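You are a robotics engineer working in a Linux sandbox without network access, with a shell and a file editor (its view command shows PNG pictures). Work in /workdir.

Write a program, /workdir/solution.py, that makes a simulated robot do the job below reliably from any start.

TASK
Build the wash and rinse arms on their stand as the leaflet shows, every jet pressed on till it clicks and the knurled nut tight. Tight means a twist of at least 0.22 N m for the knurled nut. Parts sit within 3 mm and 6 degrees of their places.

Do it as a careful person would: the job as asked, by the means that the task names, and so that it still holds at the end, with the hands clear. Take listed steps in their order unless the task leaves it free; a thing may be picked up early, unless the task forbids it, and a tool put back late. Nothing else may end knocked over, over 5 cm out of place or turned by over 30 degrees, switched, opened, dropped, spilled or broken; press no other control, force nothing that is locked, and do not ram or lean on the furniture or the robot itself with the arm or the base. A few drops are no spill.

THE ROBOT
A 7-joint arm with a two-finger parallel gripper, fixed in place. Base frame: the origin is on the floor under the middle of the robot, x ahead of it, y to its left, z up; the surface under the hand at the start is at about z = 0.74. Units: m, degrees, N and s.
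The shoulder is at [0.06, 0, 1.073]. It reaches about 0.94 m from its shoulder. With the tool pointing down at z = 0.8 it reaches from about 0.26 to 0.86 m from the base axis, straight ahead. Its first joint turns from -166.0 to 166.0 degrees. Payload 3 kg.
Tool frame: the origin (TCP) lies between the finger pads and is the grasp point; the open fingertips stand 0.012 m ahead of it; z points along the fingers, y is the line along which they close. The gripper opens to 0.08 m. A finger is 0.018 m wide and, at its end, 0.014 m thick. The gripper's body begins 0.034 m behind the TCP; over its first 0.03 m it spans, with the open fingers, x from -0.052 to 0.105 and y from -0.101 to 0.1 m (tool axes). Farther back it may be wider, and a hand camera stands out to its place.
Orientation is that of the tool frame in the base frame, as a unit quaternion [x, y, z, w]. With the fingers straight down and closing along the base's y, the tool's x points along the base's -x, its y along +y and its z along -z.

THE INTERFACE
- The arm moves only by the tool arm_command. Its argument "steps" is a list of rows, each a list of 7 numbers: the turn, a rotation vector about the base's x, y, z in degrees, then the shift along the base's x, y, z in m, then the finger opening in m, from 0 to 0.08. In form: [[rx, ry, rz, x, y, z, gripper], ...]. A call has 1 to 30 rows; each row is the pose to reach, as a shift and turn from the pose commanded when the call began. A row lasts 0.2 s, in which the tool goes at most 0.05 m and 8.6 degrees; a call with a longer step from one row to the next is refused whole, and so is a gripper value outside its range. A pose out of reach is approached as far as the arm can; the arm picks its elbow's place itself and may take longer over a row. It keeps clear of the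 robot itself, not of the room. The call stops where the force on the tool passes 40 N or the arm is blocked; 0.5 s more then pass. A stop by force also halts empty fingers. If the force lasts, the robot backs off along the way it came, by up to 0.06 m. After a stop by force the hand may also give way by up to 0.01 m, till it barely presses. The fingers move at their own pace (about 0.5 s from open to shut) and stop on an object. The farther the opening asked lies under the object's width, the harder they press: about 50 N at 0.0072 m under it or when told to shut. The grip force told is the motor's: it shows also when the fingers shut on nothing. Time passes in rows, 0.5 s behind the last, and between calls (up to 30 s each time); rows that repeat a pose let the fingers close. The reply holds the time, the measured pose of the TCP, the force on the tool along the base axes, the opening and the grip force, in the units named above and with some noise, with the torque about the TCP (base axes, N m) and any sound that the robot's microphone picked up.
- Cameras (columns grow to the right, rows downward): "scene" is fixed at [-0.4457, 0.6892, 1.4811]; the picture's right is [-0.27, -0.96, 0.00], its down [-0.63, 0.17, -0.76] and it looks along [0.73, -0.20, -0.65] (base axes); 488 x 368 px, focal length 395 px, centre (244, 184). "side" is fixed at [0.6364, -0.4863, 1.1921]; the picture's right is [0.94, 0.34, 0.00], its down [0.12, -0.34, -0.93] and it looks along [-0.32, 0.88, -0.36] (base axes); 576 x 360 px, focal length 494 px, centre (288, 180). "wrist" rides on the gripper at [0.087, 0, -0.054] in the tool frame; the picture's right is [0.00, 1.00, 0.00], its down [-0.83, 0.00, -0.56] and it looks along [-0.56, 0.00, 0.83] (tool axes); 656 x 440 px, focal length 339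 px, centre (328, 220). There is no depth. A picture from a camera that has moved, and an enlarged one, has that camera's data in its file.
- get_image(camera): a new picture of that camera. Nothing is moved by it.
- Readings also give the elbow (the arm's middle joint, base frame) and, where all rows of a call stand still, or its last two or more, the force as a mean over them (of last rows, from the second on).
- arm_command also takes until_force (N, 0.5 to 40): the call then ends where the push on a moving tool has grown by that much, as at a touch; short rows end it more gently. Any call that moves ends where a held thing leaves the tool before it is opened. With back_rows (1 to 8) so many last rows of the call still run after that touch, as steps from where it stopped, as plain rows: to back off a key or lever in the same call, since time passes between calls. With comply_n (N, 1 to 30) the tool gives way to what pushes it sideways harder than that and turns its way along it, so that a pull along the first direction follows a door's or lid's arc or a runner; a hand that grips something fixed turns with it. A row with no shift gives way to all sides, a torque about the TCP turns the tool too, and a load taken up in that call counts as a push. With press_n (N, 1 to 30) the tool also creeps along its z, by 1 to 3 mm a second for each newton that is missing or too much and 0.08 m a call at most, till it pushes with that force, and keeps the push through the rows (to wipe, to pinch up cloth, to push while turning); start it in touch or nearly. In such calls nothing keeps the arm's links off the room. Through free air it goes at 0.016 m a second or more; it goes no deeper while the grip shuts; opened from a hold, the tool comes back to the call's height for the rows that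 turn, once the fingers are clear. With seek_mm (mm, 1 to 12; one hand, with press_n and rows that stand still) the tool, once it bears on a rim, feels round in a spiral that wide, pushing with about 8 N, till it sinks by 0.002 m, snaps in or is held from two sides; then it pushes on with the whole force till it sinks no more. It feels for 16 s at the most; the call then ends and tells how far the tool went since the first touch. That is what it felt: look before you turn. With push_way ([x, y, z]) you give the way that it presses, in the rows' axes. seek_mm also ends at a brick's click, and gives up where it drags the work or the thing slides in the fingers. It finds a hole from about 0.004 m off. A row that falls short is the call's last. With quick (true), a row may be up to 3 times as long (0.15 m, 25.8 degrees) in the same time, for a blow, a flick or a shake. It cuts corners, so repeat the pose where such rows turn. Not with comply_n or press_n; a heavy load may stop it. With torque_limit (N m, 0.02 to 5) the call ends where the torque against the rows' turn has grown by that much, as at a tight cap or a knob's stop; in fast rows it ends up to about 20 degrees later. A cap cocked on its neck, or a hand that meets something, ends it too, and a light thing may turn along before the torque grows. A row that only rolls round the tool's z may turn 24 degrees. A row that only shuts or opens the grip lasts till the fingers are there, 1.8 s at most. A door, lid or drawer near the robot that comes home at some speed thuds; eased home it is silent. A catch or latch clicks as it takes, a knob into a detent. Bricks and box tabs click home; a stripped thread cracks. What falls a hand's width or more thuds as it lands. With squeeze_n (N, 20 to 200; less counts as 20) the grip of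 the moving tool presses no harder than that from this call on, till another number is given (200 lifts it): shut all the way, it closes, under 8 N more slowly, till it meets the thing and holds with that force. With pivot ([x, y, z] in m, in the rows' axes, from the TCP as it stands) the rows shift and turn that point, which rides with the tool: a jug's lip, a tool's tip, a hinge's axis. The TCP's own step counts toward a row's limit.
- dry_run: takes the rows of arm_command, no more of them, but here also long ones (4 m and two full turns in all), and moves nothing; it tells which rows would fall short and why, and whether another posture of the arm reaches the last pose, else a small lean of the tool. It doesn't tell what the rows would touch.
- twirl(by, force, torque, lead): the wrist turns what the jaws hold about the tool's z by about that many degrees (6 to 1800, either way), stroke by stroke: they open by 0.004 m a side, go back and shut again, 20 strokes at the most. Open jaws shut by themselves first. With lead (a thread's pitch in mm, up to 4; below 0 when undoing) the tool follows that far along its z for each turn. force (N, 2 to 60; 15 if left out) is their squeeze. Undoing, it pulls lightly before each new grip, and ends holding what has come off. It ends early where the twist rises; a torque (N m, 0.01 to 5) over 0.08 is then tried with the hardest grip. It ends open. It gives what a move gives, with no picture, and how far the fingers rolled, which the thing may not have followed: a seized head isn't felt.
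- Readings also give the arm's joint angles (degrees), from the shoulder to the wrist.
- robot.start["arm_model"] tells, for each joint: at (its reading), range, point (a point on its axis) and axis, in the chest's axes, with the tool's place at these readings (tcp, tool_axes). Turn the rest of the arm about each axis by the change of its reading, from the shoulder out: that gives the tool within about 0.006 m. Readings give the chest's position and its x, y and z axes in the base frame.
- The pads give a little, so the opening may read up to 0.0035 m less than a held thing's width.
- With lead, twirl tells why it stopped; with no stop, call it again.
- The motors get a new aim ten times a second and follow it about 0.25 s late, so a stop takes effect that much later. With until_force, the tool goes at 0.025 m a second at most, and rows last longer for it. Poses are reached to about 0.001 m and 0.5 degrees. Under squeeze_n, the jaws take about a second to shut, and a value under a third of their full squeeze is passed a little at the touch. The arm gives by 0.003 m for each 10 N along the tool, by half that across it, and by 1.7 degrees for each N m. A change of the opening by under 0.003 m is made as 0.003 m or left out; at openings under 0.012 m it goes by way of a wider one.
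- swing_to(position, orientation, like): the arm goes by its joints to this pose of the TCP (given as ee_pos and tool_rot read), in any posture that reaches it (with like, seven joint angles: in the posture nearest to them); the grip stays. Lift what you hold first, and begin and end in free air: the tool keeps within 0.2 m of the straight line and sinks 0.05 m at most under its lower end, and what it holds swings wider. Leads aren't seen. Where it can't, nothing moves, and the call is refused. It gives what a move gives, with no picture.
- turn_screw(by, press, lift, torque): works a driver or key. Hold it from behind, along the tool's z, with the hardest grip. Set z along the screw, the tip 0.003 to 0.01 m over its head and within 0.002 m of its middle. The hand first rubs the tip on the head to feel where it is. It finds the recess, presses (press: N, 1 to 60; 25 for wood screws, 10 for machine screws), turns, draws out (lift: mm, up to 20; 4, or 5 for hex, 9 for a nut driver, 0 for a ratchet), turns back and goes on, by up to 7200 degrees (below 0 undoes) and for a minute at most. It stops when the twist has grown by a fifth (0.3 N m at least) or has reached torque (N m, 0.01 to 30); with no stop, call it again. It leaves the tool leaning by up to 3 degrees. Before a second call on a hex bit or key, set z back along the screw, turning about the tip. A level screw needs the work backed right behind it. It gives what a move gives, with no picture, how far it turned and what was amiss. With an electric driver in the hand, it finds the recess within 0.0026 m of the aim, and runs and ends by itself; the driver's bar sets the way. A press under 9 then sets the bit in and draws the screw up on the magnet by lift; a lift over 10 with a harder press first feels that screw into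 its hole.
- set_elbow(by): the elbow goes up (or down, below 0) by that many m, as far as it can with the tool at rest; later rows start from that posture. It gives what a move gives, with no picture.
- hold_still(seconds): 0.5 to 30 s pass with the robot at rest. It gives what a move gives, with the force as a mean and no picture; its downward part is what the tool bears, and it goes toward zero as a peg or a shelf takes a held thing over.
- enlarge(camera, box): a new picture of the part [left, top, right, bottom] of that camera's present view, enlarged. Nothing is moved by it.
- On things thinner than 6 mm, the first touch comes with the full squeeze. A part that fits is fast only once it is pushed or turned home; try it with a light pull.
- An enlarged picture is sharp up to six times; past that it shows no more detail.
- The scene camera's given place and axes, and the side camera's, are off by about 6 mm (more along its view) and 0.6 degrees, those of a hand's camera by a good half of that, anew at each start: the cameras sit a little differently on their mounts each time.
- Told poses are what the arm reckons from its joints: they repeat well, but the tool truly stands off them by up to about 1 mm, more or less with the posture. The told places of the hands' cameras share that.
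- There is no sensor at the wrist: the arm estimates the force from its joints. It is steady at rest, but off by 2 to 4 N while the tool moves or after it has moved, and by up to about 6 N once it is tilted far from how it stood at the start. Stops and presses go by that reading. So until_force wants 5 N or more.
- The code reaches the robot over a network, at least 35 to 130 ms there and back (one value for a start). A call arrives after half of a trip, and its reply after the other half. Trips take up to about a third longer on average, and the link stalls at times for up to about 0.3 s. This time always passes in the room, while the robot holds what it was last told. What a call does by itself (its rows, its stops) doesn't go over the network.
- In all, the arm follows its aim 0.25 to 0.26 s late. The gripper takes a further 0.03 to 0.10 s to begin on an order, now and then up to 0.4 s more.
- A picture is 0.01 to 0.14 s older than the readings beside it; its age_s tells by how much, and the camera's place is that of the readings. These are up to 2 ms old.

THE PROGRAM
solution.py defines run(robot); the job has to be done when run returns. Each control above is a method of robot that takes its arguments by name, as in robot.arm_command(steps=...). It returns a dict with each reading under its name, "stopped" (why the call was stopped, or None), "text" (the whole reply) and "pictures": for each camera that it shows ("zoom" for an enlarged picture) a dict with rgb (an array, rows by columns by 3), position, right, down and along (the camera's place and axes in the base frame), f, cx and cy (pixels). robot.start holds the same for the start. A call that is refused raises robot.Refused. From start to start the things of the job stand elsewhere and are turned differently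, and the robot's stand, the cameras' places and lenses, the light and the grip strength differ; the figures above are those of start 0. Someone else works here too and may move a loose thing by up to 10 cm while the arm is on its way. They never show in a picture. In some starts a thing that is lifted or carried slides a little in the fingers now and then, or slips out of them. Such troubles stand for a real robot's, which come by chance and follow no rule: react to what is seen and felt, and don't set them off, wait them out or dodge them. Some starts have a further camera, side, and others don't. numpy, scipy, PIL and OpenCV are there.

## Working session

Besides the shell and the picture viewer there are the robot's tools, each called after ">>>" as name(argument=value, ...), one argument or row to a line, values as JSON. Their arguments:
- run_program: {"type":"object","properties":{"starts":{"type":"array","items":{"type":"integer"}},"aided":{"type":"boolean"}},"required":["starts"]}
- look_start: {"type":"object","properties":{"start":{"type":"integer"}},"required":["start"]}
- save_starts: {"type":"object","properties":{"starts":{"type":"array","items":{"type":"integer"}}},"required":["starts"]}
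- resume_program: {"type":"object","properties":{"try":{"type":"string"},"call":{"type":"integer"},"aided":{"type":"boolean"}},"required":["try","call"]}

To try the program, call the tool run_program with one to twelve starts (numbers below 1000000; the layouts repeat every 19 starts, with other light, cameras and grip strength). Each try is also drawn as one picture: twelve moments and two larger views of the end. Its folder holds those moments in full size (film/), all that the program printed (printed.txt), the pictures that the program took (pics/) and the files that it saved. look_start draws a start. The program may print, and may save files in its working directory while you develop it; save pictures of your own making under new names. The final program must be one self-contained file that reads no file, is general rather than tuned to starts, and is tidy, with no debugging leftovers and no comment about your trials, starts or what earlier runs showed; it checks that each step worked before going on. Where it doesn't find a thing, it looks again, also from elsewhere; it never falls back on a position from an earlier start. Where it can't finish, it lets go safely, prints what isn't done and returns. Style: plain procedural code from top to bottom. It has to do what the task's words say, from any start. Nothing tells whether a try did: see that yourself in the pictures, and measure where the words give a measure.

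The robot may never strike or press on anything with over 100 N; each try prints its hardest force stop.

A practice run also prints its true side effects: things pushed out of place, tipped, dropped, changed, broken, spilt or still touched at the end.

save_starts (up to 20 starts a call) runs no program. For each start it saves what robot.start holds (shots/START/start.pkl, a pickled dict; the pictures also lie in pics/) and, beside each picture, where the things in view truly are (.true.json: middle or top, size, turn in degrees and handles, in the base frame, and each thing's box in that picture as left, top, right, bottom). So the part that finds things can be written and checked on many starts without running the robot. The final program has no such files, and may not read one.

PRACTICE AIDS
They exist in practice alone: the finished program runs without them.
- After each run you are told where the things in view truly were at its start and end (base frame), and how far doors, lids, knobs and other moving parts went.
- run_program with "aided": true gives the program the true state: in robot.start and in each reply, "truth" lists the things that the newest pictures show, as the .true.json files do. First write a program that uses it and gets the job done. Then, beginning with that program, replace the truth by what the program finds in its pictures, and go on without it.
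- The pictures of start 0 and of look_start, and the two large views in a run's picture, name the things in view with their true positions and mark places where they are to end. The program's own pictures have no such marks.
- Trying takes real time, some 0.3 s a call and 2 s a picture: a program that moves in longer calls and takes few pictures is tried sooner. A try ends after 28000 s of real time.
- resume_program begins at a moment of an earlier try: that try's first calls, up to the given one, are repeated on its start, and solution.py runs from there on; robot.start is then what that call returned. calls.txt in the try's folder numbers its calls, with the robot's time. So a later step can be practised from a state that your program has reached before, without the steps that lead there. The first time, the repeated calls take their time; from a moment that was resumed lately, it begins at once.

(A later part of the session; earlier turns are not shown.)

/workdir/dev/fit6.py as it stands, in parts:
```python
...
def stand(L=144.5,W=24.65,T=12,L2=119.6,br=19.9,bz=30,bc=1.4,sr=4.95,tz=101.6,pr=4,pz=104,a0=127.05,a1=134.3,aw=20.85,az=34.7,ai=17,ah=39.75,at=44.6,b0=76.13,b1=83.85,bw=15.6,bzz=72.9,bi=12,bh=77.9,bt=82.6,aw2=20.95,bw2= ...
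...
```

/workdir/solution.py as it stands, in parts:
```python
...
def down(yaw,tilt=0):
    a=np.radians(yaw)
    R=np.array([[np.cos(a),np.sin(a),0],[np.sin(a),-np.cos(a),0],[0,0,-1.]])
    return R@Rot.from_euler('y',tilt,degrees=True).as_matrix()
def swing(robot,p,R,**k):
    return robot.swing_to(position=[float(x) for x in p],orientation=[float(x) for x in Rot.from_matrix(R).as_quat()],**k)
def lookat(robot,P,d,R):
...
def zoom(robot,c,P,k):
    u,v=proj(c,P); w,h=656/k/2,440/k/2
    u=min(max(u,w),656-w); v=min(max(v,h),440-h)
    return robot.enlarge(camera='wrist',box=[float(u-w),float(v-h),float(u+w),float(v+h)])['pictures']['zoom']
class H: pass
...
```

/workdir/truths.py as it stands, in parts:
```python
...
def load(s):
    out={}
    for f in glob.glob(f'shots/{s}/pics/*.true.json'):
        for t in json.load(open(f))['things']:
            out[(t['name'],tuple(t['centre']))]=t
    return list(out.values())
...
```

```bash
mkdir -p /workdir/src && cd /workdir && cat > src/a_geometry.py <<'EOF'
"""Builds the wash and rinse arms on their stand, in the order of the leaflet.

Lengths are millimetres and angles degrees. A pose is a 4 x 4 matrix in the robot's base frame.
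Things are found by matching models of them to the edges in the wrist camera's pictures.
"""
from types import SimpleNamespace

import cv2
import numpy as np
from scipy.optimize import least_squares
from scipy.spatial import ConvexHull
from scipy.spatial.transform import Rotation

inv, norm = np.linalg.inv, np.linalg.norm


class Setback(Exception):
    """An attempt went wrong in a way that a new attempt may mend."""


# ---------------------------------------------------------------- poses

def frame(position=(0, 0, 0), rotation=np.eye(3)):
    pose = np.eye(4)
    pose[:3, :3], pose[:3, 3] = rotation, position
    return pose


def shift(x=0, y=0, z=0):
    return frame((x, y, z))


def spin(axis, angle):
    return frame(rotation=turn(angle * np.eye(3)["xyz".index(axis)]))


def turn(vector):
    return cv2.Rodrigues(np.radians(np.array(vector, float)))[0]


def carry(pose, points):
    return np.asarray(points) @ pose[:3, :3].T + pose[:3, 3]


def unit(vectors):
    return vectors / np.maximum(norm(vectors, axis=-1, keepdims=True), 1e-12)


def nudge(pose, change):
    """The pose shifted by change[:3] and turned about its own origin by change[3:]."""
    return frame(pose[:3, 3] + change[:3], turn(change[3:]) @ pose[:3, :3])


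def difference(pose, other):
    """The change that nudges the other pose onto this one."""
    rotation = Rotation.from_matrix(pose[:3, :3] @ other[:3, :3].T)
    return np.r_[pose[:3, 3] - other[:3, 3], rotation.as_rotvec(degrees=True)]


def heading(vector):
    return np.degrees(np.arctan2(vector[1], vector[0]))


def lean(pose):
    """How far a part's axis is off the vertical."""
    return np.degrees(np.arccos(np.clip(pose[2, 2], -1, 1)))


def wrap(angle):
    return (angle + 180) % 360 - 180


def pointing(position, yaw, tilt=0, roll=0):
    """A tool pose with the camera towards yaw. A positive tilt raises the camera's side."""
    return frame(position) @ spin("z", yaw) @ spin("y", -tilt) @ spin("x", 180 + roll)


def attitude(tool):
    """The yaw, tilt and roll of a tool pose."""
    upright = Rotation.from_matrix(tool[:3, :3] * [1, -1, -1])
    return upright.as_euler("ZYX", degrees=True) * [1, -1, 1]


EOF
cat > src/b_shapes.py <<'EOF'
# ---------------------------------------------------------------- models

def ring(radius, z, x=0, corners=32):
    angles = np.arange(corners) * 2 * np.pi / corners
    return np.c_[x + radius * np.cos(angles), radius * np.sin(angles), np.full(corners, z)]


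def lathe(profile, x=0, corners=32):
    return np.vstack([ring(radius, z, x, corners) for radius, z in profile])


def grid(xs, ys, zs):
    return np.array([[x, y, z] for x in xs for y in ys for z in zs], float)


def faces(points):
    return np.unique(ConvexHull(points).equations.round(5), axis=0)


def shape(solids, lines=(), floor=-np.inf, **facts):
    """Convex solids, and closed lines that show from above (1), from below (-1) or always (0).

    Outlines under the floor are not looked for.
    """
    return SimpleNamespace(solids=solids, faces=[faces(solid) for solid in solids],
                           lines=list(lines), floor=floor, **facts)


def stand_shape():
    solids = [grid((-144.5, 144.5), (-24.65, 24.65), (-200, 12)),
              grid((-24.65, 24.65), (-119.6, 119.6), (-200, 12)),
              lathe([(19.9, 12), (19.9, 28.6), (18.5, 30)]),
              lathe([(4.95, 30), (4.95, 101.6)]), lathe([(4, 101.6), (4, 104)])]
    for end in (1, -1):
        low, tall = end * np.array([127.05, 134.3]), end * np.array([76.13, 83.85])
        solids += [grid(low, (-20.85, 20.85), (12, 34.7)), grid((-15.6, 15.6), tall, (12, 72.9))]
        for side in (1, -1):
            solids.append(np.array([[x, side * y, z] for x in low for y, z in
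                                    ((17, 34.7), (17, 39.75), (20.95, 44.6), (20.95, 34.7))]))
            solids.append(np.array([[side * x, y, z] for y in tall for x, z in
                                    ((12, 72.9), (12, 77.9), (16.1, 82.6), (16.1, 72.9))]))
    return shape(solids, floor=11.9)


def finger_marks(width):
    """The edges of the pads, in the tool frame."""
    lines = []
    for side in (1, -1):
        for ends in ([(8.7, 9.43, -5), (8.7, 9.43, 10)], [(8.5, 2, 10.15), (8.5, 8, 10.15)],
                     [(-7, 8.01, -5.65), (7, 8.01, -5.65)]):
            lines.append(((np.array(ends) + [0, width / 2, 0]) * [1, side, 1], 0))
    return shape([], lines)


STAND = stand_shape()

EOF
cat > src/c_pictures.py <<'EOF'

# ---------------------------------------------------------------- pictures

def make_view(picture):
    left, _, right = np.linalg.svd(np.c_[picture["right"], picture["down"], picture["along"]])
    told = frame(1000 * np.array(picture["position"]), left @ right)
    return SimpleNamespace(told=told, pose=told, tool=None, f=picture["f"], rgb=picture["rgb"],
                           centre=np.array([picture["cx"], picture["cy"]]), levels={}, hidden=[])


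def place_view(job, view):
    """Works out where the tool and the wrist camera really were for a picture."""
    view.tool = nudge(view.told, job.told_error) @ inv(job.told_mount)
    view.pose = view.tool @ job.mount
    return view


def project(view, points):
    seen = (points - view.pose[:3, 3]) @ view.pose[:3, :3]
    return view.centre + view.f * seen[..., :2] / np.maximum(seen[..., 2:], 1)


def silhouette(view, points):
    return cv2.convexHull(np.clip(project(view, points), -1e4, 1e4).astype(np.float32))


def cover(view, solids, margin=0):
    """The pixels that these solids take up, grown by a margin."""
    mask = np.zeros(view.rgb.shape[:2], np.uint8)
    for solid in solids:
        cv2.fillConvexPoly(mask, silhouette(view, solid).astype(np.int32), 1)
    return cv2.dilate(mask, np.ones((2 * margin + 1,) * 2, np.uint8)) > 0


def look(job, target=None, size=90):
    """A wrist picture and, given a target, an enlargement that shows size mm around it."""
    views = [make_view(job.robot.get_image(camera="wrist")["pictures"]["wrist"])]
    wide = place_view(job, views[0])
    if target is not None:
        whole = np.array(wide.rgb.shape[1::-1], float)
        zoom = np.clip(whole[1] * norm(target - wide.pose[:3, 3]) / (wide.f * size), 1.2, 6)
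        half = whole / zoom / 2
        middle = np.clip(project(wide, target), half, whole - half)
        box = [float(side) for side in np.r_[middle - half, middle + half]]
        picture = job.robot.enlarge(camera="wrist", box=box)["pictures"]["zoom"]
        views.append(place_view(job, make_view(picture)))
    for view in views:
        view.width, view.read = 1000 * job.reading["width"], tool_pose(job)
        view.blind = cover(view, [carry(view.tool, finger) for finger in fingers(view.width)], 2)
    return views


def softened(view, level):
    """The picture halved in size level times and smoothed, and the slope that its grain has."""
    if level not in view.levels:
        image = view.rgb.astype(np.float32)
        image = cv2.resize(image, None, fx=0.5 ** level, fy=0.5 ** level, interpolation=cv2.INTER_AREA)
        image = cv2.GaussianBlur(image, (0, 0), 0.8)
        view.levels[level] = image, np.median(norm(image[::4, 2:] - image[::4, :-2], axis=2)) / 2
    return view.levels[level]


# ---------------------------------------------------------------- matching models to edges

def blocked(planes, points, eye):
    """Whether a convex solid lies between each point and the eye."""
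    height = points @ planes[:, :3].T + planes[:, 3]
    rate = (eye - points) @ planes[:, :3].T
    crossing = -height / np.where(rate == 0, 1e-9, rate)
    return (np.where(rate < 0, crossing, 0).max(1, initial=0)
            < np.where(rate >= 0, crossing, 1).min(1, initial=1))


def outline(model, pose, view, spacing, others=()):
    """Points on the model's edges that show in the view, and the edges' normals in the picture."""
    eye = carry(inv(pose), view.pose[:3, 3])
    loops = []
    for k, solid in enumerate(model.solids):
        pixels = project(view, carry(pose, solid)).astype(np.float32)
        loops.append((solid[cv2.convexHull(pixels, returnPoints=False)[:, 0]], k))
    loops += [(line, -1) for line, side in model.lines
              if side == 0 or side * unit(eye - line.mean(0))[2] > 0.25]
    points, normals, owners = [], [], []
    for loop, k in loops:
        loop = np.vstack([loop, loop[:1]])
        steps = np.diff(project(view, carry(pose, loop)), axis=0)
        along = np.r_[0, np.cumsum(norm(steps, axis=1))]
        stations = np.arange(spacing / 2, along[-1], max(spacing, along[-1] / 800))
        i = np.searchsorted(along, stations) - 1
        depth = np.maximum(carry(inv(view.pose) @ pose, loop)[:, 2], 1)
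        near, far = (along[i + 1] - stations) / depth[i], (stations - along[i]) / depth[i + 1]
        points.append(loop[i] + (far / (near + far))[:, None] * (loop[i + 1] - loop[i]))
        normals.append(unit(steps[i]) @ [[0, -1], [1, 0]])
        owners.append(np.full(len(i), k))
    points, normals, owners = np.vstack(points), np.vstack(normals), np.concatenate(owners)
    pixels = project(view, carry(pose, points))
    shown = ((pixels > 4) & (pixels < np.array(view.rgb.shape[1::-1]) - 4)).all(1)
    shown &= points[:, 2] >= model.floor
    if model.solids and view.tool is not None:
        shown[shown] = ~view.blind[tuple(pixels[shown].astype(int).T[::-1])]
    probes = points + 0.25 * normals @ view.pose[:3, :2].T @ pose[:3, :3]
    probes += np.where(owners < 0, 0.8, -0.8)[:, None] * unit(eye - probes)
    for k, planes in enumerate(model.faces):
        tested = shown & (owners != k)
        shown[tested] = ~blocked(planes, probes[tested], eye)
    for other, place in others:
        relative = inv(place) @ pose
        for planes in other.faces:
            shown[shown] = ~blocked(planes, carry(relative, probes[shown]), carry(relative, eye))
    return carry(pose, points[shown]), normals[shown]


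def find_edges(image, grain, pixels, normals, reach):
    """How far along each normal the likeliest edge lies, and how distinct it is (0 to 1)."""
    steps = np.arange(-reach - 1.5, reach + 1.6, 0.5)
    tangents = normals @ [[0, 1], [-1, 0]]
    lanes = []
    for lane in (-1.5, 0, 1.5):
        at = (pixels + lane * tangents - 0.5)[:, None] + steps[:, None] * normals[:, None]
        lanes.append(cv2.remap(image, at.astype(np.float32), None, cv2.INTER_LINEAR,
                               borderMode=cv2.BORDER_REPLICATE))
    profile = sum(lanes) / 3
    slope = norm(profile[:, 4:] - profile[:, :-4], axis=2) / 2
    askew = norm(lanes[2] - lanes[0], axis=2)[:, 3:-3] / 3
    before, here, after = slope[:, :-2], slope[:, 1:-1], slope[:, 2:]
    distinct = here ** 2 / (here ** 2 + 6 * askew ** 2 + (2 * grain + 1) ** 2)
    distinct *= (here >= before) & (here >= after)
    steps = steps[3:-3]
    merit = distinct * here ** 0.3 * np.exp(-0.8 * (steps / reach) ** 2)
    best = np.arange(len(pixels)), merit.argmax(1)
    bend = np.minimum(before + after - 2 * here, -1e-6)[best]
    return steps[best[1]] + 0.25 * np.clip((before - after)[best] / bend, -1, 1), distinct[best]


def edge_terms(model, pose, view, reach, others):
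    """For each edge point: its motion with the pose, miss, distinctness, reach and weight."""
    pixel = norm(pose[:3, 3] - view.pose[:3, 3]) / view.f
    level = int(np.clip(np.ceil(np.log2(reach / pixel / 5)), 0, 4))
    scale = 2 ** level
    points, normals = outline(model, pose, view, 4 * scale, others)
    if len(points) < 6:
        return np.zeros((0, 10))
    span = max(2.0, round(reach / pixel / scale))
    miss, distinct = find_edges(*softened(view, level), project(view, points) / scale, normals, span)
    seen = carry(inv(view.pose), points)
    across = np.c_[normals, -(normals * seen[:, :2]).sum(1) / seen[:, 2]] @ view.pose[:3, :3].T
    size = scale * seen[:, 2] / view.f
    weight = min(0.25, 16 / len(points)) / (0.12 ** 2 + (0.3 * size) ** 2)
    return np.c_[across, np.radians(np.cross(points - pose[:3, 3], across)),
                 miss * size, distinct, span * size, weight]


def fit(model, pose, views, reaches, slack, axes=np.eye(3), others=()):
    """Moves a model onto the edges within each reach in turn.

    The slack is how far the pose may be off along and about the axes. The result holds the pose,
    the share of the outline that met an edge, and how closely the edges fix the pose.
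    """
    axes = np.kron(np.eye(2), axes)
    prior = axes @ np.diag(1 / np.square(slack)) @ axes.T
    moved = np.zeros(6)
    for reach in reaches:
        terms = np.vstack([edge_terms(model, pose, view, reach, others) for view in views])
        if not len(terms):
            return SimpleNamespace(pose=pose, score=0.0, firmness=prior)
        motion, (miss, distinct, span, weight) = terms[:, :6], terms[:, 6:].T
        step = np.zeros(6)
        for softness in (0.6, 0.35, 0.25):
            trust = weight * distinct / (1 + ((miss - motion @ step) / (softness * span)) ** 2)
            firmness = motion.T @ (trust[:, None] * motion) + prior
            step = np.linalg.solve(firmness, motion.T @ (trust * miss) - prior @ moved)
        moved += step
        pose = nudge(pose, step)
    met = distinct * np.exp(-((miss - motion @ step) / (0.6 * span)) ** 2)
    return SimpleNamespace(pose=pose, score=np.average(met, weights=weight), firmness=firmness)


# ---------------------------------------------------------------- searching maps of the table

def make_area(origin, xs, ys, cell):
    """A map's extent: the pose of its first cell, the cell's size and the count of cells."""
    return SimpleNamespace(corner=origin @ shift(xs[0], ys[0]), cell=cell,
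                           size=(int((xs[1] - xs[0]) / cell), int((ys[1] - ys[0]) / cell)))


def flatten(view, image, area, height, unseen=0.0):
    """An image of the view, laid out on the area at that height above it."""
    plane = inv(view.pose) @ area.corner @ shift(z=height)
    rays = np.c_[area.cell * plane[:3, :2], plane[:3, 3]]
    lens = np.array([[view.f, 0, view.centre[0] - 0.5], [0, view.f, view.centre[1] - 0.5], [0, 0, 1]])
    flat = cv2.warpPerspective(image.astype(np.float32), lens @ rays, area.size,
                               flags=cv2.INTER_LINEAR | cv2.WARP_INVERSE_MAP, borderValue=unseen)
    depth = rays[2, 0] * np.arange(area.size[0]) + rays[2, 1] * np.arange(area.size[1])[:, None]
    flat[depth + rays[2, 2] < 20] = unseen
    return flat


def peaks(score, apart, count):
    """The cells (column, row) of the highest local maxima."""
    rows, columns = np.nonzero(score >= cv2.dilate(score, np.ones((apart, apart), np.uint8)))
    found = []
    for i in np.argsort(-score[rows, columns])[:20 * count]:
        if all(np.hypot(columns[i] - column, rows[i] - row) > apart / 2 for column, row in found):
            found.append((columns[i], rows[i]))
    return found[:count]


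def sweep(area, maps, points, weights, yaws, count=1):
    """The level poses at which a pattern of weighted points answers the maps best."""
    half = int(norm(points, axis=1).max() / area.cell) + 2
    best = np.full(maps[0].shape, -np.inf, np.float32)
    best_yaw = np.zeros(best.shape)
    for yaw in yaws:
        cells = half + np.round(points @ spin("z", yaw)[:2, :2].T / area.cell).astype(int)
        score = 0
        for layer, weight in zip(maps, weights(yaw)):
            kernel = np.zeros((2 * half + 1,) * 2, np.float32)
            np.add.at(kernel, (cells[:, 1], cells[:, 0]), weight)
            score = score + cv2.filter2D(layer, -1, kernel, borderType=cv2.BORDER_CONSTANT)
        best_yaw[score > best] = yaw
        best = np.maximum(best, score)
    return [(best[row, column], area.corner @ shift(column * area.cell, row * area.cell)
             @ spin("z", best_yaw[row, column])) for column, row in peaks(best, 15, count)]


EOF
cat > src/d_arm.py <<'EOF'
# ---------------------------------------------------------------- the arm and the room for it

def fingers(width):
    """Each finger as two convex solids in the tool frame."""
    pad = grid((-9, 9), (0, 14.5), (-6, 12))
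    root = np.vstack([grid((-9, 9), (4, 15), [-6]), grid((-11, 11), (4, 27), [-34])])
    return [(solid + [0, width / 2, 0]) * [1, side, 1] for side in (1, -1) for solid in (pad, root)]


def hand_points(width):
    """Points on the hand, each with the room that it needs as a fourth value."""
    tips = np.vstack([grid((-9, -3, 3, 9), (0, 7, 14), [12]), grid((-9, 0, 9), (0, 7, 15), (3, -6)),
                      grid((-10, 0, 10), (4, 21), [-16]), grid((-11, 0, 11), (6, 27), [-26])])
    tips += [0, width / 2, 0]
    body = [grid(np.linspace(-19, 19, 5), np.linspace(-101, 101, 25), [-34])]
    body += [grid((-x, x), np.linspace(-101, 101, 21), [z]) for x, z in ((23, -45), (25, -58))]
    body += [grid((-x, x), np.linspace(-101, 101, 9), [z]) for x, z in ((28, -75), (32, -95))]
    body += [grid((-52, -44, -36, -28), (-16, -8, 0, 8, 16), [-46]),
             grid([-52], (-16, 0, 16), (-58, -70, -83))]
    body += [grid([x], (-12, 0, 12), [z]) for x, z in (
        (45, -88), (60, -81), (75, -75), (77, -64), (87, -57), (98, -51), (105, -61), (111, -71))]
    wrist = lathe([(50, z) for z in range(-110, -280, -40)], corners=8)
    groups = ((np.vstack([tips, tips * [1, -1, 1]]), 1), (np.vstack(body), 3), (wrist, 15))
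    return np.vstack([np.c_[points, np.full(len(points), room)] for points, room in groups])


def make_room(job, solids):
    """Obstacles that reach down to the floor, so that a hand clear of them can go straight up."""
    planes = [np.array([[0, 0, 1, -job.table]])]
    for solid in solids:
        hull = faces(np.vstack([solid, solid * [1, 1, 0]]))
        planes.append(hull[hull[:, 2] > -0.5])
    starts = np.cumsum([0] + [len(group) for group in planes[:-1]])
    return SimpleNamespace(planes=np.vstack(planes).astype(np.float32), starts=starts)


def clearance(room, pose, points):
    """The least room to spare for points (with their needs) that ride on a pose."""
    placed = np.c_[carry(pose, points[:, :3]), np.ones(len(points))].astype(np.float32)
    distances = np.maximum.reduceat(room.planes @ placed.T, room.starts, axis=0)
    return (distances.min(0) - points[:, 3]).min()


def arm_pose(job, joints):
    """The tool's pose, and each joint's point and axis, at these joint angles."""
    arm, link, points, axes = job.arm, job.arm.chest, [], []
    for angle, point, axis in zip(joints - arm.at, arm.points, arm.axes):
        points.append(carry(link, point))
        axes.append(link[:3, :3] @ axis)
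        rotation = turn(angle * axis)
        link = link @ frame(point - rotation @ point, rotation)
    return link @ arm.tool, np.array(points), np.array(axes)


def bearing(job, point):
    """The direction from the robot's shoulder to a point."""
    return heading(point - carry(job.arm.chest, job.arm.points[0]))


def solve_arm(job, tool, joints=None):
    """Joint angles for a tool pose, with the elbow up and off all limits, or None."""
    low, high = job.arm.range.T + [[4, 4, 100, 26, 40, 8, 6], [-4, -4, -100, -6, -40, -8, -6]]
    if joints is None:
        outward = bearing(job, tool[:3, 3])
        wrist = (outward + 180 - attitude(tool)[0] - job.arm.range[6, 0] + 16) % 360
        joints = np.array([outward, 20, 0, 105, 0, 55, wrist + job.arm.range[6, 0] - 16])
    ease, scale = np.array([1, 1, 0.1, 1, 1, 1, 1]), np.array([0.2, 0.2, 0.2, 1, 1, 1])
    for _ in range(30):
        joints = np.clip(joints, low, high)
        pose, points, axes = arm_pose(job, joints)
        error = scale * difference(tool, pose)
        if norm(error) < 0.05:
            return joints
        motion = (scale * np.c_[np.radians(np.cross(axes, pose[:3, 3] - points)), axes]).T
        step = ease * (motion.T @ np.linalg.solve(motion * ease @ motion.T + 1e-3 * np.eye(6), error))
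        joints = joints + step * min(1, 25 / abs(step).max())
    return None


def reachable(job, room, tool, joints=None):
    """Joint angles for a tool pose at which the forearm is clear as well, or None."""
    joints = solve_arm(job, tool, joints)
    if joints is None:
        return None
    points = arm_pose(job, joints)[1]
    forearm = np.c_[np.linspace(points[3], points[5], 5), np.full(5, 80)]
    return joints if clearance(room, np.eye(4), forearm) > 0 else None


# ---------------------------------------------------------------- moving

def tool_pose(job):
    return frame(1000 * np.array(job.reading["ee_pos"]),
                 Rotation.from_quat(job.reading["tool_rot"]).as_matrix())


def take_reading(job, reading):
    job.reading = reading
    job.sounds += reading.get("heard", "") + " "
    if job.held and 1000 * reading["width"] < job.held.width - 4:
        job.held = None
        raise Setback("the part left the fingers")


def follow(job, path, **options):
    """Sends the tool through the poses, a row each. Returns why it stopped early, if it did."""
    for first in range(0, len(path), 20):
        start, changes = job.aim, [difference(pose, job.aim) for pose in path[first:first + 20]]
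        rows = [[float(value) for value in (*change[3:], *change[:3] / 1000, job.opening / 1000)]
                for change in changes]
        reading = job.robot.arm_command(steps=rows, **options)
        job.aim, job.reading = nudge(start, changes[-1]), reading
        stopped = reading["stopped"]
        if stopped:
            job.aim = tool_pose(job)
            if "row's line" in stopped:
                way = unit(changes[-1][:3])
                job.aim = frame(way * (way @ (job.aim - start)[:3, 3])) @ start
        take_reading(job, reading)
        if stopped:
            return stopped
    return None


def line(start, goal, stride=45, way=0):
    """Poses along a straight line. With way at 1, the hand turns the long way round."""
    turned = wrap(attitude(goal) - attitude(start))
    turned[0] -= way * 360 * np.sign(turned[0])
    travel = goal[:3, 3] - start[:3, 3]
    count = int(max(norm(travel) / stride, (abs(turned[0]) + norm(turned[1:])) / 8.2)) + 1
    return [pointing(start[:3, 3] + share * travel, *(attitude(start) + share * turned))
            for share in np.arange(1, count + 1) / count]


def move(job, goal, stride=45, settle=0):
    """A straight move through free air."""
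    stopped = follow(job, line(job.aim, goal, stride) + [goal] * settle)
    if stopped:
        raise Setback(stopped)


def touch(job, goal, force=7, stride=2):
    """A slow, straight move that ends at a touch. Tells whether it met something."""
    return follow(job, line(job.aim, goal, stride), until_force=force) is not None


def set_opening(job, opening):
    job.opening = float(np.clip(opening, 0, 80))
    follow(job, [job.aim] * 3)


def at_height(pose, z):
    return shift(z=z - pose[2, 3]) @ pose


def passable(job, room, points, start, stops, way):
    """The path through the stops, if it is within reach and clear between the first and last."""
    path, joints = [], np.array(job.reading["joint angles"], float)
    for k, stop in enumerate(stops):
        last = path[-1] if path else start
        if norm(difference(stop, last)) < 0.01:
            continue
        upright = norm(difference(stop, last)[[0, 1, 3, 4, 5]]) < 0.01
        turns = way if k == len(stops) - 2 else 0
        if not upright and any(clearance(room, pose, points) < 8 for pose in line(last, stop, 15, turns)):
            return None
        path += line(last, stop, way=turns)
    for pose in path:
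        joints = reachable(job, room, pose, joints)
        if joints is None:
            return None
    return path


def travel(job, goal):
    """Takes the hand, and what it holds, to a pose: straight, or else up, across and down."""
    room, start, points = make_room(job, obstacles(job)), job.aim, hand_points(job.opening)
    if job.held:
        points = np.vstack([hand_points(job.held.width), carry_points(job.held)])
    lowest = max(start[2, 3], goal[2, 3])
    heights = np.arange(lowest, max(lowest + 1, job.table + 340), 20)
    routes = [[goal, goal]] + [[at_height(start, z), at_height(goal, z), goal] for z in heights]
    for z in heights[::2]:
        for outward in (bearing(job, (start + goal)[:3, 3] / 2), bearing(job, start[:3, 3])):
            inward = carry(job.arm.chest @ spin("z", outward), (520, 0, 0))
            yaw = attitude(start)[0] + outward - bearing(job, start[:3, 3])
            routes.append([at_height(start, z), at_height(pointing(inward, yaw), z),
                           at_height(goal, z), goal])
    final = solve_arm(job, goal)
    if final is not None:
        joints = job.reading["joint angles"]
        needed = final[0] - final[6] - joints[0] + joints[6]
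        for stops in routes:
            before = start if len(stops) < 4 else stops[1]
            made = wrap(attitude(before)[0] - attitude(start)[0])
            way = int(abs(needed - made - wrap(attitude(goal)[0] - attitude(before)[0])) > 180)
            path = passable(job, room, points, start, stops, way)
            if path is not None:
                stopped = follow(job, path + [goal] * 2)
                if stopped:
                    raise Setback(stopped)
                return
    raise Setback("no free way for the hand")


EOF
cat > src/e_scene.py <<'EOF'
# ---------------------------------------------------------------- finding the stand

def colours(view):
    """The smoothed red, green and blue of a view."""
    return np.moveaxis(softened(view, 0)[0] + 4, 2, 0)


def steel_blue(view):
    red, green, blue = colours(view)
    return (blue > 1.45 * red) & (green > 1.15 * red) & (blue > 1.1 * green) & (blue < 2 * green)


def spot_stand(job, views):
    """Likely poses of the stand, from the blue crosses in the views, with a score each."""
    area = make_area(shift(z=job.table), (-500, 1000), (-950, 950), 5)
    points = grid(np.arange(-170, 171, 5), np.arange(-145, 146, 5), [0])[:, :2]
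    outside = np.minimum((abs(points) - (144, 25)).max(1), (abs(points) - (25, 120)).max(1))
    weight = (outside < 0) / np.sum(outside < 0) - 0.7 * (outside > 10) / np.sum(outside > 10)
    found = []
    for view in views:
        layer = flatten(view, steel_blue(view), area, 12)
        found += sweep(area, [layer], points, lambda yaw: [weight], range(0, 180, 4))
    return sorted(found, key=lambda entry: -entry[0])


def facing_away(job, stand):
    """Of the stand's two like poses, the one whose y axis points away from the robot."""
    away = abs(wrap(heading(stand[:3, 1]) - bearing(job, stand[:3, 3]))) < 90
    return stand if away else stand @ spin("z", 180)


def viewpoint(job, target, distance, swing, tilt):
    """The tool pose that has the camera look at a target, from the robot's side turned by swing."""
    tool = pointing((0, 0, 0), bearing(job, target) + 180 + swing, tilt)
    return frame(target - carry(tool @ job.mount, (0, 0, distance))) @ tool


def carry_points(held):
    return np.zeros((0, 4))


def obstacles(job):
    return []


def begin(robot):
    model, start = robot.start["arm_model"], robot.start
    arm = SimpleNamespace(at=np.array(model["at"]), range=np.array(model["range"]),
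                          points=1000 * np.array(model["point"]), axes=unit(np.array(model["axis"])),
                          chest=frame(1000 * np.array(start["chest position"])),
                          tool=frame(1000 * np.array(model["tcp"]),
                                     Rotation.from_matrix(np.transpose(model["tool_axes"])).as_matrix()))
    job = SimpleNamespace(robot=robot, arm=arm, reading=start, opening=80.0, held=None, sounds="",
                          table=740.0, told_error=np.zeros(6))
    job.aim = tool_pose(job)
    job.mount = job.told_mount = inv(job.aim) @ make_view(start["pictures"]["wrist"]).told
    return job


EOF
cat > dev/y1.py <<'EOF'
import pickle
def strip(v): return SimpleNamespace(**{**vars(v),'levels':{}})
def run(robot):
    job=begin(robot); log={}
    found=spot_stand(job,[make_view(p) for p in robot.start['pictures'].values()])
    print([(round(float(s),2),T[:3,3].round(),round(heading(T[:3,0]))) for s,T in found])
    S=facing_away(job,found[0][1])
    T=viewpoint(job,S[:3,3],450,0,12); q=solve_arm(job,T); print(q)
    job.reading=robot.swing_to(position=[float(x) for x in T[:3,3]/1000],orientation=[float(x) for x in Rotation.from_matrix(T[:3,:3]).as_quat()],like=[float(x) for x in q]); job.aim=T
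    print(job.reading['joint angles'])
    def shot(tag,T,target=None,size=90):
        try: travel(job,T)
        except Setback as e: print(tag,e); return
        print(tag,job.reading['joint angles'],solve_arm(job,T).round(),difference(tool_pose(job),T).round(1))
        log.setdefault(tag,[]).append([strip(v) for v in look(job,target,size)])
    log['first']=[[strip(v) for v in look(job)]]
    for x in (-320,0,320):
        for sw in (-35,35):
            shot('survey',viewpoint(job,carry(S,(x,20,0)),430,sw,8))
    for d,sw,tilt in ((270,110,-10),(250,55,10),(270,0,0),(250,-55,10),(270,-110,-10)):
        shot('stand',viewpoint(job,carry(S,(0,0,30)),d,sw,tilt),carry(S,(0,0,50)),150)
    T=viewpoint(job,carry(S,(0,0,30)),270,0,0); travel(job,T)
    for w in (60,25,0):
        set_opening(job,w); log.setdefault('finger',[]).append([strip(v) for v in look(job,job.aim[:3,3],max(40,w+10))])
    set_opening(job,80)
    log['S']=S; log['arm']=job.arm; log['mount']=job.mount
    pickle.dump(log,open('survey.pkl','wb'))
EOF
cat src/[a-e]*.py dev/y1.py > solution.py && python3 - <<'EOF'
import sys,pickle,time,numpy as np
sys.path.insert(0,'.')
import solution as S, truths
from types import SimpleNamespace
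for s in range(19):
    d=pickle.load(open(f'shots/{s}/start.pkl','rb')); job=S.begin(SimpleNamespace(start=d)); t=time.time()
    st=[t for t in truths.load(s) if 'stand' in t['name']][0]
    out=[]
    for n,p in d['pictures'].items():
        sc,T=S.spot_stand(job,[S.make_view(p)])[0]
        out.append('%s %.2f d%3.0f a%3.0f'%(n,sc,np.linalg.norm(T[:2,3]-1000*np.array(st['centre'][:2])),(S.heading(T[:3,0])-st['yaw']+90)%180-90))
    print(s,out,round(time.time()-t,1))
EOF
```

```text
0 ['scene 0.91 d  7 a  0', 'wrist 0.91 d  2 a  0', 'side 0.90 d 11 a  4'] 0.6
1 ['scene 0.89 d  7 a  0', 'wrist 0.35 d 43 a 76', 'side 0.92 d 18 a  0'] 0.6
2 ['scene 0.88 d 23 a -3', 'wrist 0.90 d 12 a  1', 'side 0.92 d 32 a  1'] 0.6
3 ['scene 0.86 d  3 a  1', 'wrist 0.33 d 33 a  1', 'side 0.87 d 24 a  1'] 0.6
4 ['scene 0.68 d 10 a  0', 'wrist 0.42 d  9 a  0', 'side 0.93 d  9 a  0'] 0.6
5 ['scene 0.82 d  4 a  2', 'wrist 0.90 d 14 a -2', 'side 0.90 d 14 a -2'] 0.6
6 ['scene 0.88 d 13 a  0', 'wrist 0.91 d  7 a  0', 'side 0.94 d 16 a  0'] 0.6
7 ['scene 0.90 d 29 a -1', 'wrist 0.90 d 12 a -1', 'side 0.92 d 36 a -1'] 0.6
8 ['scene 0.85 d 20 a -2', 'wrist 0.45 d 27 a 78', 'side 0.90 d 14 a -2'] 0.6
9 ['scene 0.91 d  1 a -1', 'wrist 0.37 d  8 a  3', 'side 0.81 d 10 a -1'] 0.6
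10 ['scene 0.86 d  5 a  0', 'wrist 0.42 d 10 a  0', 'side 0.91 d 16 a  0'] 0.6
11 ['scene 0.87 d 27 a  0', 'wrist 0.83 d  2 a  0', 'side 0.94 d 18 a  0'] 0.6
12 ['scene 0.91 d 14 a  2', 'wrist 0.45 d830 a-38', 'side 0.91 d  2 a -2'] 0.6
13 ['scene 0.87 d 29 a  0', 'wrist 0.89 d  9 a  0', 'side 0.85 d 11 a  0'] 0.6
14 ['scene 0.92 d 26 a  1', 'wrist 0.91 d  1 a  1', 'side 0.86 d 42 a  1'] 0.6
15 ['scene 0.89 d 12 a -2', 'wrist 0.87 d  8 a  2', 'side 0.90 d 16 a  2'] 0.6
16 ['scene 0.87 d 35 a  1', 'wrist 0.33 d  5 a -3', 'side 0.89 d  8 a  1'] 0.6
17 ['scene 0.93 d 21 a  0', 'wrist 0.20 d108 a-20', 'side 0.93 d 11 a  0'] 0.6
18 ['scene 0.92 d  8 a  1', 'wrist 0.77 d  2 a  1', 'side 0.90 d 22 a  1'] 0.6
```

>>> run_program(
  starts=[0,1,3,4,6,7,8,9,12,14,16,18],
)

```text
start 0: the program ran to its end; ended at 44 s after 37 calls; force stops 0; side effects: none; picture: runs/012_start0/film.png
truly, at the start (base frame, m): spray arm stand middle [0.333, 0.476, 0.792], turned -48.0 degrees; thrust washer middle [0.261, 0.728, 0.758], turned -45.0 degrees; long wash arm middle [0.066, 0.726, 0.76], turned -133.0 degrees; spacer bush middle [0.518, 0.387, 0.759], turned -73.0 degrees; short rinse arm middle [0.685, 0.263, 0.758], turned -160.0 degrees; thrust washer middle [0.587, 0.403, 0.758], turned -45.0 degrees; black wash jet middle [0.054, 0.628, 0.757], turned -33.0 degrees; black wash jet middle [0.049, 0.537, 0.757], turned 19.0 degrees; black wash jet middle [-0.011, 0.569, 0.749], turned -14.0 degrees; black wash jet middle [0.112, 0.57, 0.757], turned 57.0 degrees; black wash jet middle [0.175, 0.548, 0.749], turned -75.0 degrees; black wash jet middle [0.219, 0.611, 0.749], turned 45.0 degrees; red drive jet middle [0.223, 0.776, 0.757], turned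 -160.0 degrees; red drive jet middle [0.152, 0.715, 0.757], turned 7.0 degrees; blue rinse jet middle [0.469, 0.33, 0.756], turned 45.0 degrees; blue rinse jet middle [0.48, 0.367, 0.748], turned 22.0 degrees
truly, at the end (base frame, m): spray arm stand middle [0.333, 0.476, 0.792], turned -48.0 degrees; thrust washer middle [0.261, 0.728, 0.758], turned -45.0 degrees; long wash arm middle [0.066, 0.726, 0.76], turned -133.0 degrees; spacer bush middle [0.518, 0.387, 0.759], turned -73.0 degrees; short rinse arm middle [0.685, 0.263, 0.758], turned -160.0 degrees; thrust washer middle [0.587, 0.403, 0.758], turned -45.0 degrees; black wash jet middle [0.054, 0.628, 0.757], turned -33.0 degrees; black wash jet middle [0.049, 0.537, 0.757], turned 19.0 degrees; black wash jet middle [-0.011, 0.569, 0.749], turned -14.0 degrees; black wash jet middle [0.112, 0.57, 0.757], turned 57.0 degrees; black wash jet middle [0.175, 0.548, 0.749], turned -75.0 degrees; black wash jet middle [0.219, 0.611, 0.749], turned 45.0 degrees; red drive jet middle [0.223, 0.776, 0.757], turned -160.0 degrees; red drive jet middle [0.152, 0.715, 0.757], turned 7.0 degrees; blue rinse jet middle [0.469, 0.33, 0.756], turned 45.0 degrees; blue rinse jet middle [0.48, 0.367, 0.748], turned 22.0 degrees
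[(0.91, array([340., 475., 740.]), 132), (0.91, array([335., 475., 740.]), 132), (0.9, array([330., 465., 740.]), 136)]
[ 5.94207214e+01 -9.65373445e+00  1.51943694e-04  1.25186315e+02
 -9.49438562e-03  7.64569700e+01 -5.15688046e-02]
[63.8, -9.6, -4.1, 125.1, -0.8, 76.6, 0.6]
survey [77.9, 20.8, 11.9, 91.3, 1.1, 74.4, 40.3] [88. 21.  0. 91.  5. 75. 38.] [-0.3 -0.6 -0.   0.   0.1 -0.1]
survey [65.5, 21.6, 16.4, 90.4, -11.3, 75.7, -33.9] [ 79.  21.  -0.  91.  -5.  75. -38.] [ 0.2  0.1  0.1 -0.2 -0.  -0.2]
survey [56.3, -7.3, 8.3, 127.4, 6.7, 65.8, 37.5] [ 65.  -7.   0. 127.   6.  66.  38.] [-0.3  0.3 -0.3  0.1 -0.1  0.1]
survey [52.2, -7.1, 0.7, 127.3, -5.7, 65.8, -38.3] [ 53.  -7.  -0. 127.  -6.  66. -38.] [-0.1 -0.2 -0.4  0.1 -0.1 -0.1]
survey [42.2, -7.9, -9.9, 128.0, 4.5, 65.8, 39.0] [ 32.  -8.   0. 128.   6.  66.  38.] [-0.  -0.2 -0.1  0.2  0.   0.2]
survey [38.4, -8.1, -17.6, 127.8, -8.1, 66.1, -36.3] [ 20.  -8.  -0. 128.  -6.  66. -38.] [-0.1 -0.2  0.3  0.1 -0.1 -0.1]
stand [51.6, 20.2, -3.0, 112.9, 12.2, 52.9, -128.5] [  48.   20.    0.  113.   11.   52. -128.] [ 0.1 -0.  -0.5 -0.1  0.3 -0.2]
stand [68.5, 12.0, -9.6, 124.6, -8.4, 49.6, -49.7] [ 59.  12.  -0. 125. -11.  50. -48.] [ 0.4 -0.1 -0.7 -0.2 -0.1  0.1]
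stand [69.0, 0.8, -9.6, 139.2, 0.5, 40.0, -0.5] [ 59.   1.   0. 139.   0.  40.  -0.] [ 0.1 -0.1 -0.1  0.   0.2  0. ]
stand [74.2, 12.0, -14.6, 124.8, 14.5, 50.1, 45.4] [ 59.  12.   0. 125.  11.  50.  48.] [ 0.2  0.1 -0.   0.2 -0.2 -0.1]
stand no free way for the hand

start 1: the program ran to its end; ended at 43 s after 37 calls; force stops 0; side effects: none; picture: runs/012_start1/film.png
truly, at the start (base frame, m): spray arm stand middle [0.478, 0.327, 0.792], turned -36.0 degrees; thrust washer middle [0.403, 0.587, 0.758], turned -45.0 degrees; long wash arm middle [0.228, 0.585, 0.76], turned 45.0 degrees; spacer bush middle [0.684, 0.241, 0.759], turned 129.0 degrees; short rinse arm middle [0.726, 0.087, 0.758], turned 45.0 degrees; thrust washer middle [0.728, 0.262, 0.758], turned -45.0 degrees; black wash jet middle [0.141, 0.592, 0.749], turned -159.0 degrees; black wash jet middle [0.274, 0.492, 0.757], turned 104.0 degrees; black wash jet middle [0.267, 0.349, 0.749], turned 122.0 degrees; black wash jet middle [0.162, 0.412, 0.757], turned -145.0 degrees; black wash jet middle [0.219, 0.484, 0.757], turned -31.0 degrees; black wash jet middle [0.353, 0.466, 0.749], turned -133.0 degrees; red drive jet middle [0.231, 0.685, 0.749], turned -73.0 degrees; red drive jet middle [0.377, 0.648, 0.757], turned 156.0 degrees; blue rinse jet middle [0.819, 0.11, 0.748], turned -43.0 degrees; blue rinse jet middle [0.771, 0.06, 0.748], turned -134.0 degrees
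truly, at the end (base frame, m): spray arm stand middle [0.478, 0.327, 0.792], turned -36.0 degrees; thrust washer middle [0.403, 0.587, 0.758], turned -45.0 degrees; long wash arm middle [0.228, 0.585, 0.76], turned 45.0 degrees; spacer bush middle [0.684, 0.241, 0.759], turned 129.0 degrees; short rinse arm middle [0.726, 0.087, 0.758], turned 45.0 degrees; thrust washer middle [0.728, 0.262, 0.758], turned -45.0 degrees; black wash jet middle [0.141, 0.592, 0.749], turned -159.0 degrees; black wash jet middle [0.274, 0.492, 0.757], turned 104.0 degrees; black wash jet middle [0.267, 0.349, 0.749], turned 122.0 degrees; black wash jet middle [0.162, 0.412, 0.757], turned -145.0 degrees; black wash jet middle [0.219, 0.484, 0.757], turned -31.0 degrees; black wash jet middle [0.353, 0.466, 0.749], turned -133.0 degrees; red drive jet middle [0.231, 0.685, 0.749], turned -73.0 degrees; red drive jet middle [0.377, 0.648, 0.757], turned 156.0 degrees; blue rinse jet middle [0.819, 0.11, 0.748], turned -43.0 degrees; blue rinse jet middle [0.771, 0.06, 0.748], turned -134.0 degrees
[(0.92, array([485., 310., 740.]), 144), (0.89, array([480., 320., 740.]), 144), (0.35, array([515., 305., 740.]), 40)]
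[ 3.62900639e+01 -1.37974230e+01  8.22643484e-04  1.29438944e+02
  3.83868183e-02  7.63589771e+01  1.69167139e-01]
[34.8, -13.7, 1.5, 129.4, 0.3, 76.4, 0.2]
survey [49.7, -12.5, 26.2, 131.5, 11.6, 66.4, 33.8] [ 77. -11.   0. 132.   6.  66.  39.] [-0.2  0.  -0.2  0.   0.1  0. ]
survey [48.6, -11.9, 15.6, 131.9, -2.4, 65.7, -40.9] [ 65. -12.  -0. 132.  -6.  66. -38.] [ 0.1 -0.5 -0.4 -0.1  0.  -0.3]
survey [31.4, -11.3, 11.0, 131.4, 8.1, 66.1, 36.7] [ 43. -11.   0. 131.   6.  66.  39.] [-0.2 -0.3  0.1  0.   0.1  0.1]
survey [33.8, -11.4, -2.9, 131.7, -6.2, 65.8, -37.8] [ 31. -11.  -0. 132.  -6.  66. -38.] [ 0.2 -0.   0.2  0.1  0.  -0.1]
survey [24.7, 17.2, -10.2, 96.2, 8.4, 73.2, 35.6] [16. 17.  0. 96.  5. 73. 38.] [ 0.1 -0.3 -0.4  0.1 -0.   0. ]
survey [13.4, 17.0, -7.4, 96.3, -3.3, 73.3, -38.8] [  7.  17.  -0.  97.  -5.  73. -38.] [-0.  -0.4 -0.  -0.2  0.3 -0.2]
stand [13.2, 16.2, 12.2, 119.5, 6.7, 50.0, -125.5] [  25.   16.    0.  119.   11.   50. -128.] [-0.3 -0.   0.  -0.1 -0.  -0.1]
stand [27.8, 8.0, 8.0, 130.0, -12.6, 48.5, -46.6] [ 36.   8.  -0. 130. -11.  48. -48.] [ 0.7 -0.4  0.1 -0.1 -0.1  0.2]
stand [28.0, -3.0, 8.3, 143.8, 0.9, 39.1, -0.4] [ 36.  -3.   0. 144.  -0.  39.   0.] [ 0.  -0.   0.1  0.1 -0.1 -0.1]
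stand [28.3, 8.3, 8.4, 129.5, 9.3, 48.4, 48.9] [ 36.   8.   0. 130.  11.  48.  48.] [ 0.1  0.1  0.2 -0.1  0.   0.1]
stand no free way for the hand

start 3: the program ran to its end; ended at 42 s after 37 calls; force stops 0; side effects: none; picture: runs/012_start3/film.png
truly, at the start (base frame, m): spray arm stand middle [0.413, 0.404, 0.792], turned -45.0 degrees; thrust washer middle [0.332, 0.658, 0.758], turned -45.0 degrees; long wash arm middle [0.158, 0.655, 0.76], turned 45.0 degrees; spacer bush middle [0.705, 0.293, 0.759], turned -28.0 degrees; short rinse arm middle [0.655, 0.158, 0.758], turned 45.0 degrees; thrust washer middle [0.658, 0.332, 0.758], turned -45.0 degrees; black wash jet middle [0.165, 0.534, 0.757], turned -52.0 degrees; black wash jet middle [0.245, 0.606, 0.757], turned 143.0 degrees; black wash jet middle [0.294, 0.576, 0.757], turned 33.0 degrees; black wash jet middle [0.189, 0.431, 0.749], turned 47.0 degrees; black wash jet middle [0.19, 0.497, 0.757], turned 23.0 degrees; black wash jet middle [0.192, 0.558, 0.757], turned 118.0 degrees; red drive jet middle [0.299, 0.725, 0.757], turned 126.0 degrees; red drive jet middle [0.351, 0.756, 0.749], turned -7.0 degrees; blue rinse jet middle [0.704, 0.13, 0.748], turned -120.0 degrees; blue rinse jet middle [0.484, 0.104, 0.756], turned -18.0 degrees
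truly, at the end (base frame, m): spray arm stand middle [0.413, 0.404, 0.792], turned -45.0 degrees; thrust washer middle [0.332, 0.658, 0.758], turned -45.0 degrees; long wash arm middle [0.158, 0.655, 0.76], turned 45.0 degrees; spacer bush middle [0.705, 0.293, 0.759], turned -28.0 degrees; short rinse arm middle [0.655, 0.158, 0.758], turned 45.0 degrees; thrust washer middle [0.658, 0.332, 0.758], turned -45.0 degrees; black wash jet middle [0.165, 0.534, 0.757], turned -52.0 degrees; black wash jet middle [0.245, 0.606, 0.757], turned 143.0 degrees; black wash jet middle [0.294, 0.576, 0.757], turned 33.0 degrees; black wash jet middle [0.189, 0.431, 0.749], turned 47.0 degrees; black wash jet middle [0.19, 0.497, 0.757], turned 23.0 degrees; black wash jet middle [0.192, 0.558, 0.757], turned 118.0 degrees; red drive jet middle [0.299, 0.725, 0.757], turned 126.0 degrees; red drive jet middle [0.351, 0.756, 0.749], turned -7.0 degrees; blue rinse jet middle [0.704, 0.13, 0.748], turned -120.0 degrees; blue rinse jet middle [0.484, 0.104, 0.756], turned -18.0 degrees
[(0.87, array([415., 380., 740.]), 136), (0.86, array([410., 405., 740.]), 136), (0.33, array([435., 380., 740.]), 136)]
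[ 4.69278011e+01 -1.52926156e+01  4.64175092e-04  1.31127944e+02
 -9.30636803e-03  7.61578763e+01 -2.61044132e-02]
[45.5, -15.2, 1.4, 131.1, 0.4, 76.2, -0.2]
survey [59.6, 3.5, 23.5, 115.0, 4.0, 68.1, 39.0] [ 82.   3.   0. 115.   6.  68.  38.] [-0.1 -0.2 -0.3 -0.2 -0.1  0.1]
survey [51.5, 3.4, 20.8, 115.0, -6.6, 68.1, -37.1] [ 72.   3.  -0. 115.  -6.  68. -38.] [ 0.2  0.1  0.3  0.1  0.1 -0. ]
survey [42.4, -12.6, 10.4, 133.0, 8.2, 65.7, 36.6] [ 53. -12.   0. 133.   6.  65.  39.] [-0.  -0.  -0.1  0.  -0.   0. ]
survey [40.7, -12.3, -0.2, 132.9, -5.8, 65.4, -38.8] [ 41. -12.  -0. 133.  -6.  65. -39.] [ 0.5  0.1 -0.2  0.1 -0.   0. ]
survey [27.3, 1.6, -6.0, 117.2, 5.9, 67.4, 37.7] [ 21.   2.   0. 117.   6.  68.  38.] [-0.2 -0.1 -0.6  0.2 -0.  -0.1]
survey [20.2, 1.7, -9.7, 117.0, -5.1, 67.5, -38.2] [ 11.   2.  -0. 117.  -6.  68. -38.] [-0.2  0.1 -0.1  0.2 -0.1 -0.1]
stand [32.5, 15.6, 3.3, 120.0, 9.8, 50.1, -128.0] [  35.   16.    0.  120.   11.   50. -129.] [ 0.4 -0.2  0.2 -0.2 -0.   0. ]
stand [46.3, 7.0, 0.0, 131.3, -11.2, 47.7, -47.7] [ 47.   7.  -0. 131. -11.  48. -48.] [ 0.2 -0.1 -0.   0.1 -0.1  0.2]
stand [45.8, -4.0, 1.1, 145.2, 0.0, 38.9, -0.1] [ 47.  -4.   0. 145.  -0.  39.  -0.] [-0.2 -0.  -0.4 -0.2  0.1  0.1]
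stand [45.3, 6.8, 2.3, 131.6, 10.7, 47.5, 47.9] [ 47.   7.   0. 131.  11.  48.  48.] [-0.5 -0.2  0.1  0.1 -0.2  0.1]
stand no free way for the hand

start 4: the program ran to its end; ended at 45 s after 37 calls; force stops 0; side effects: none; picture: runs/012_start4/film.png
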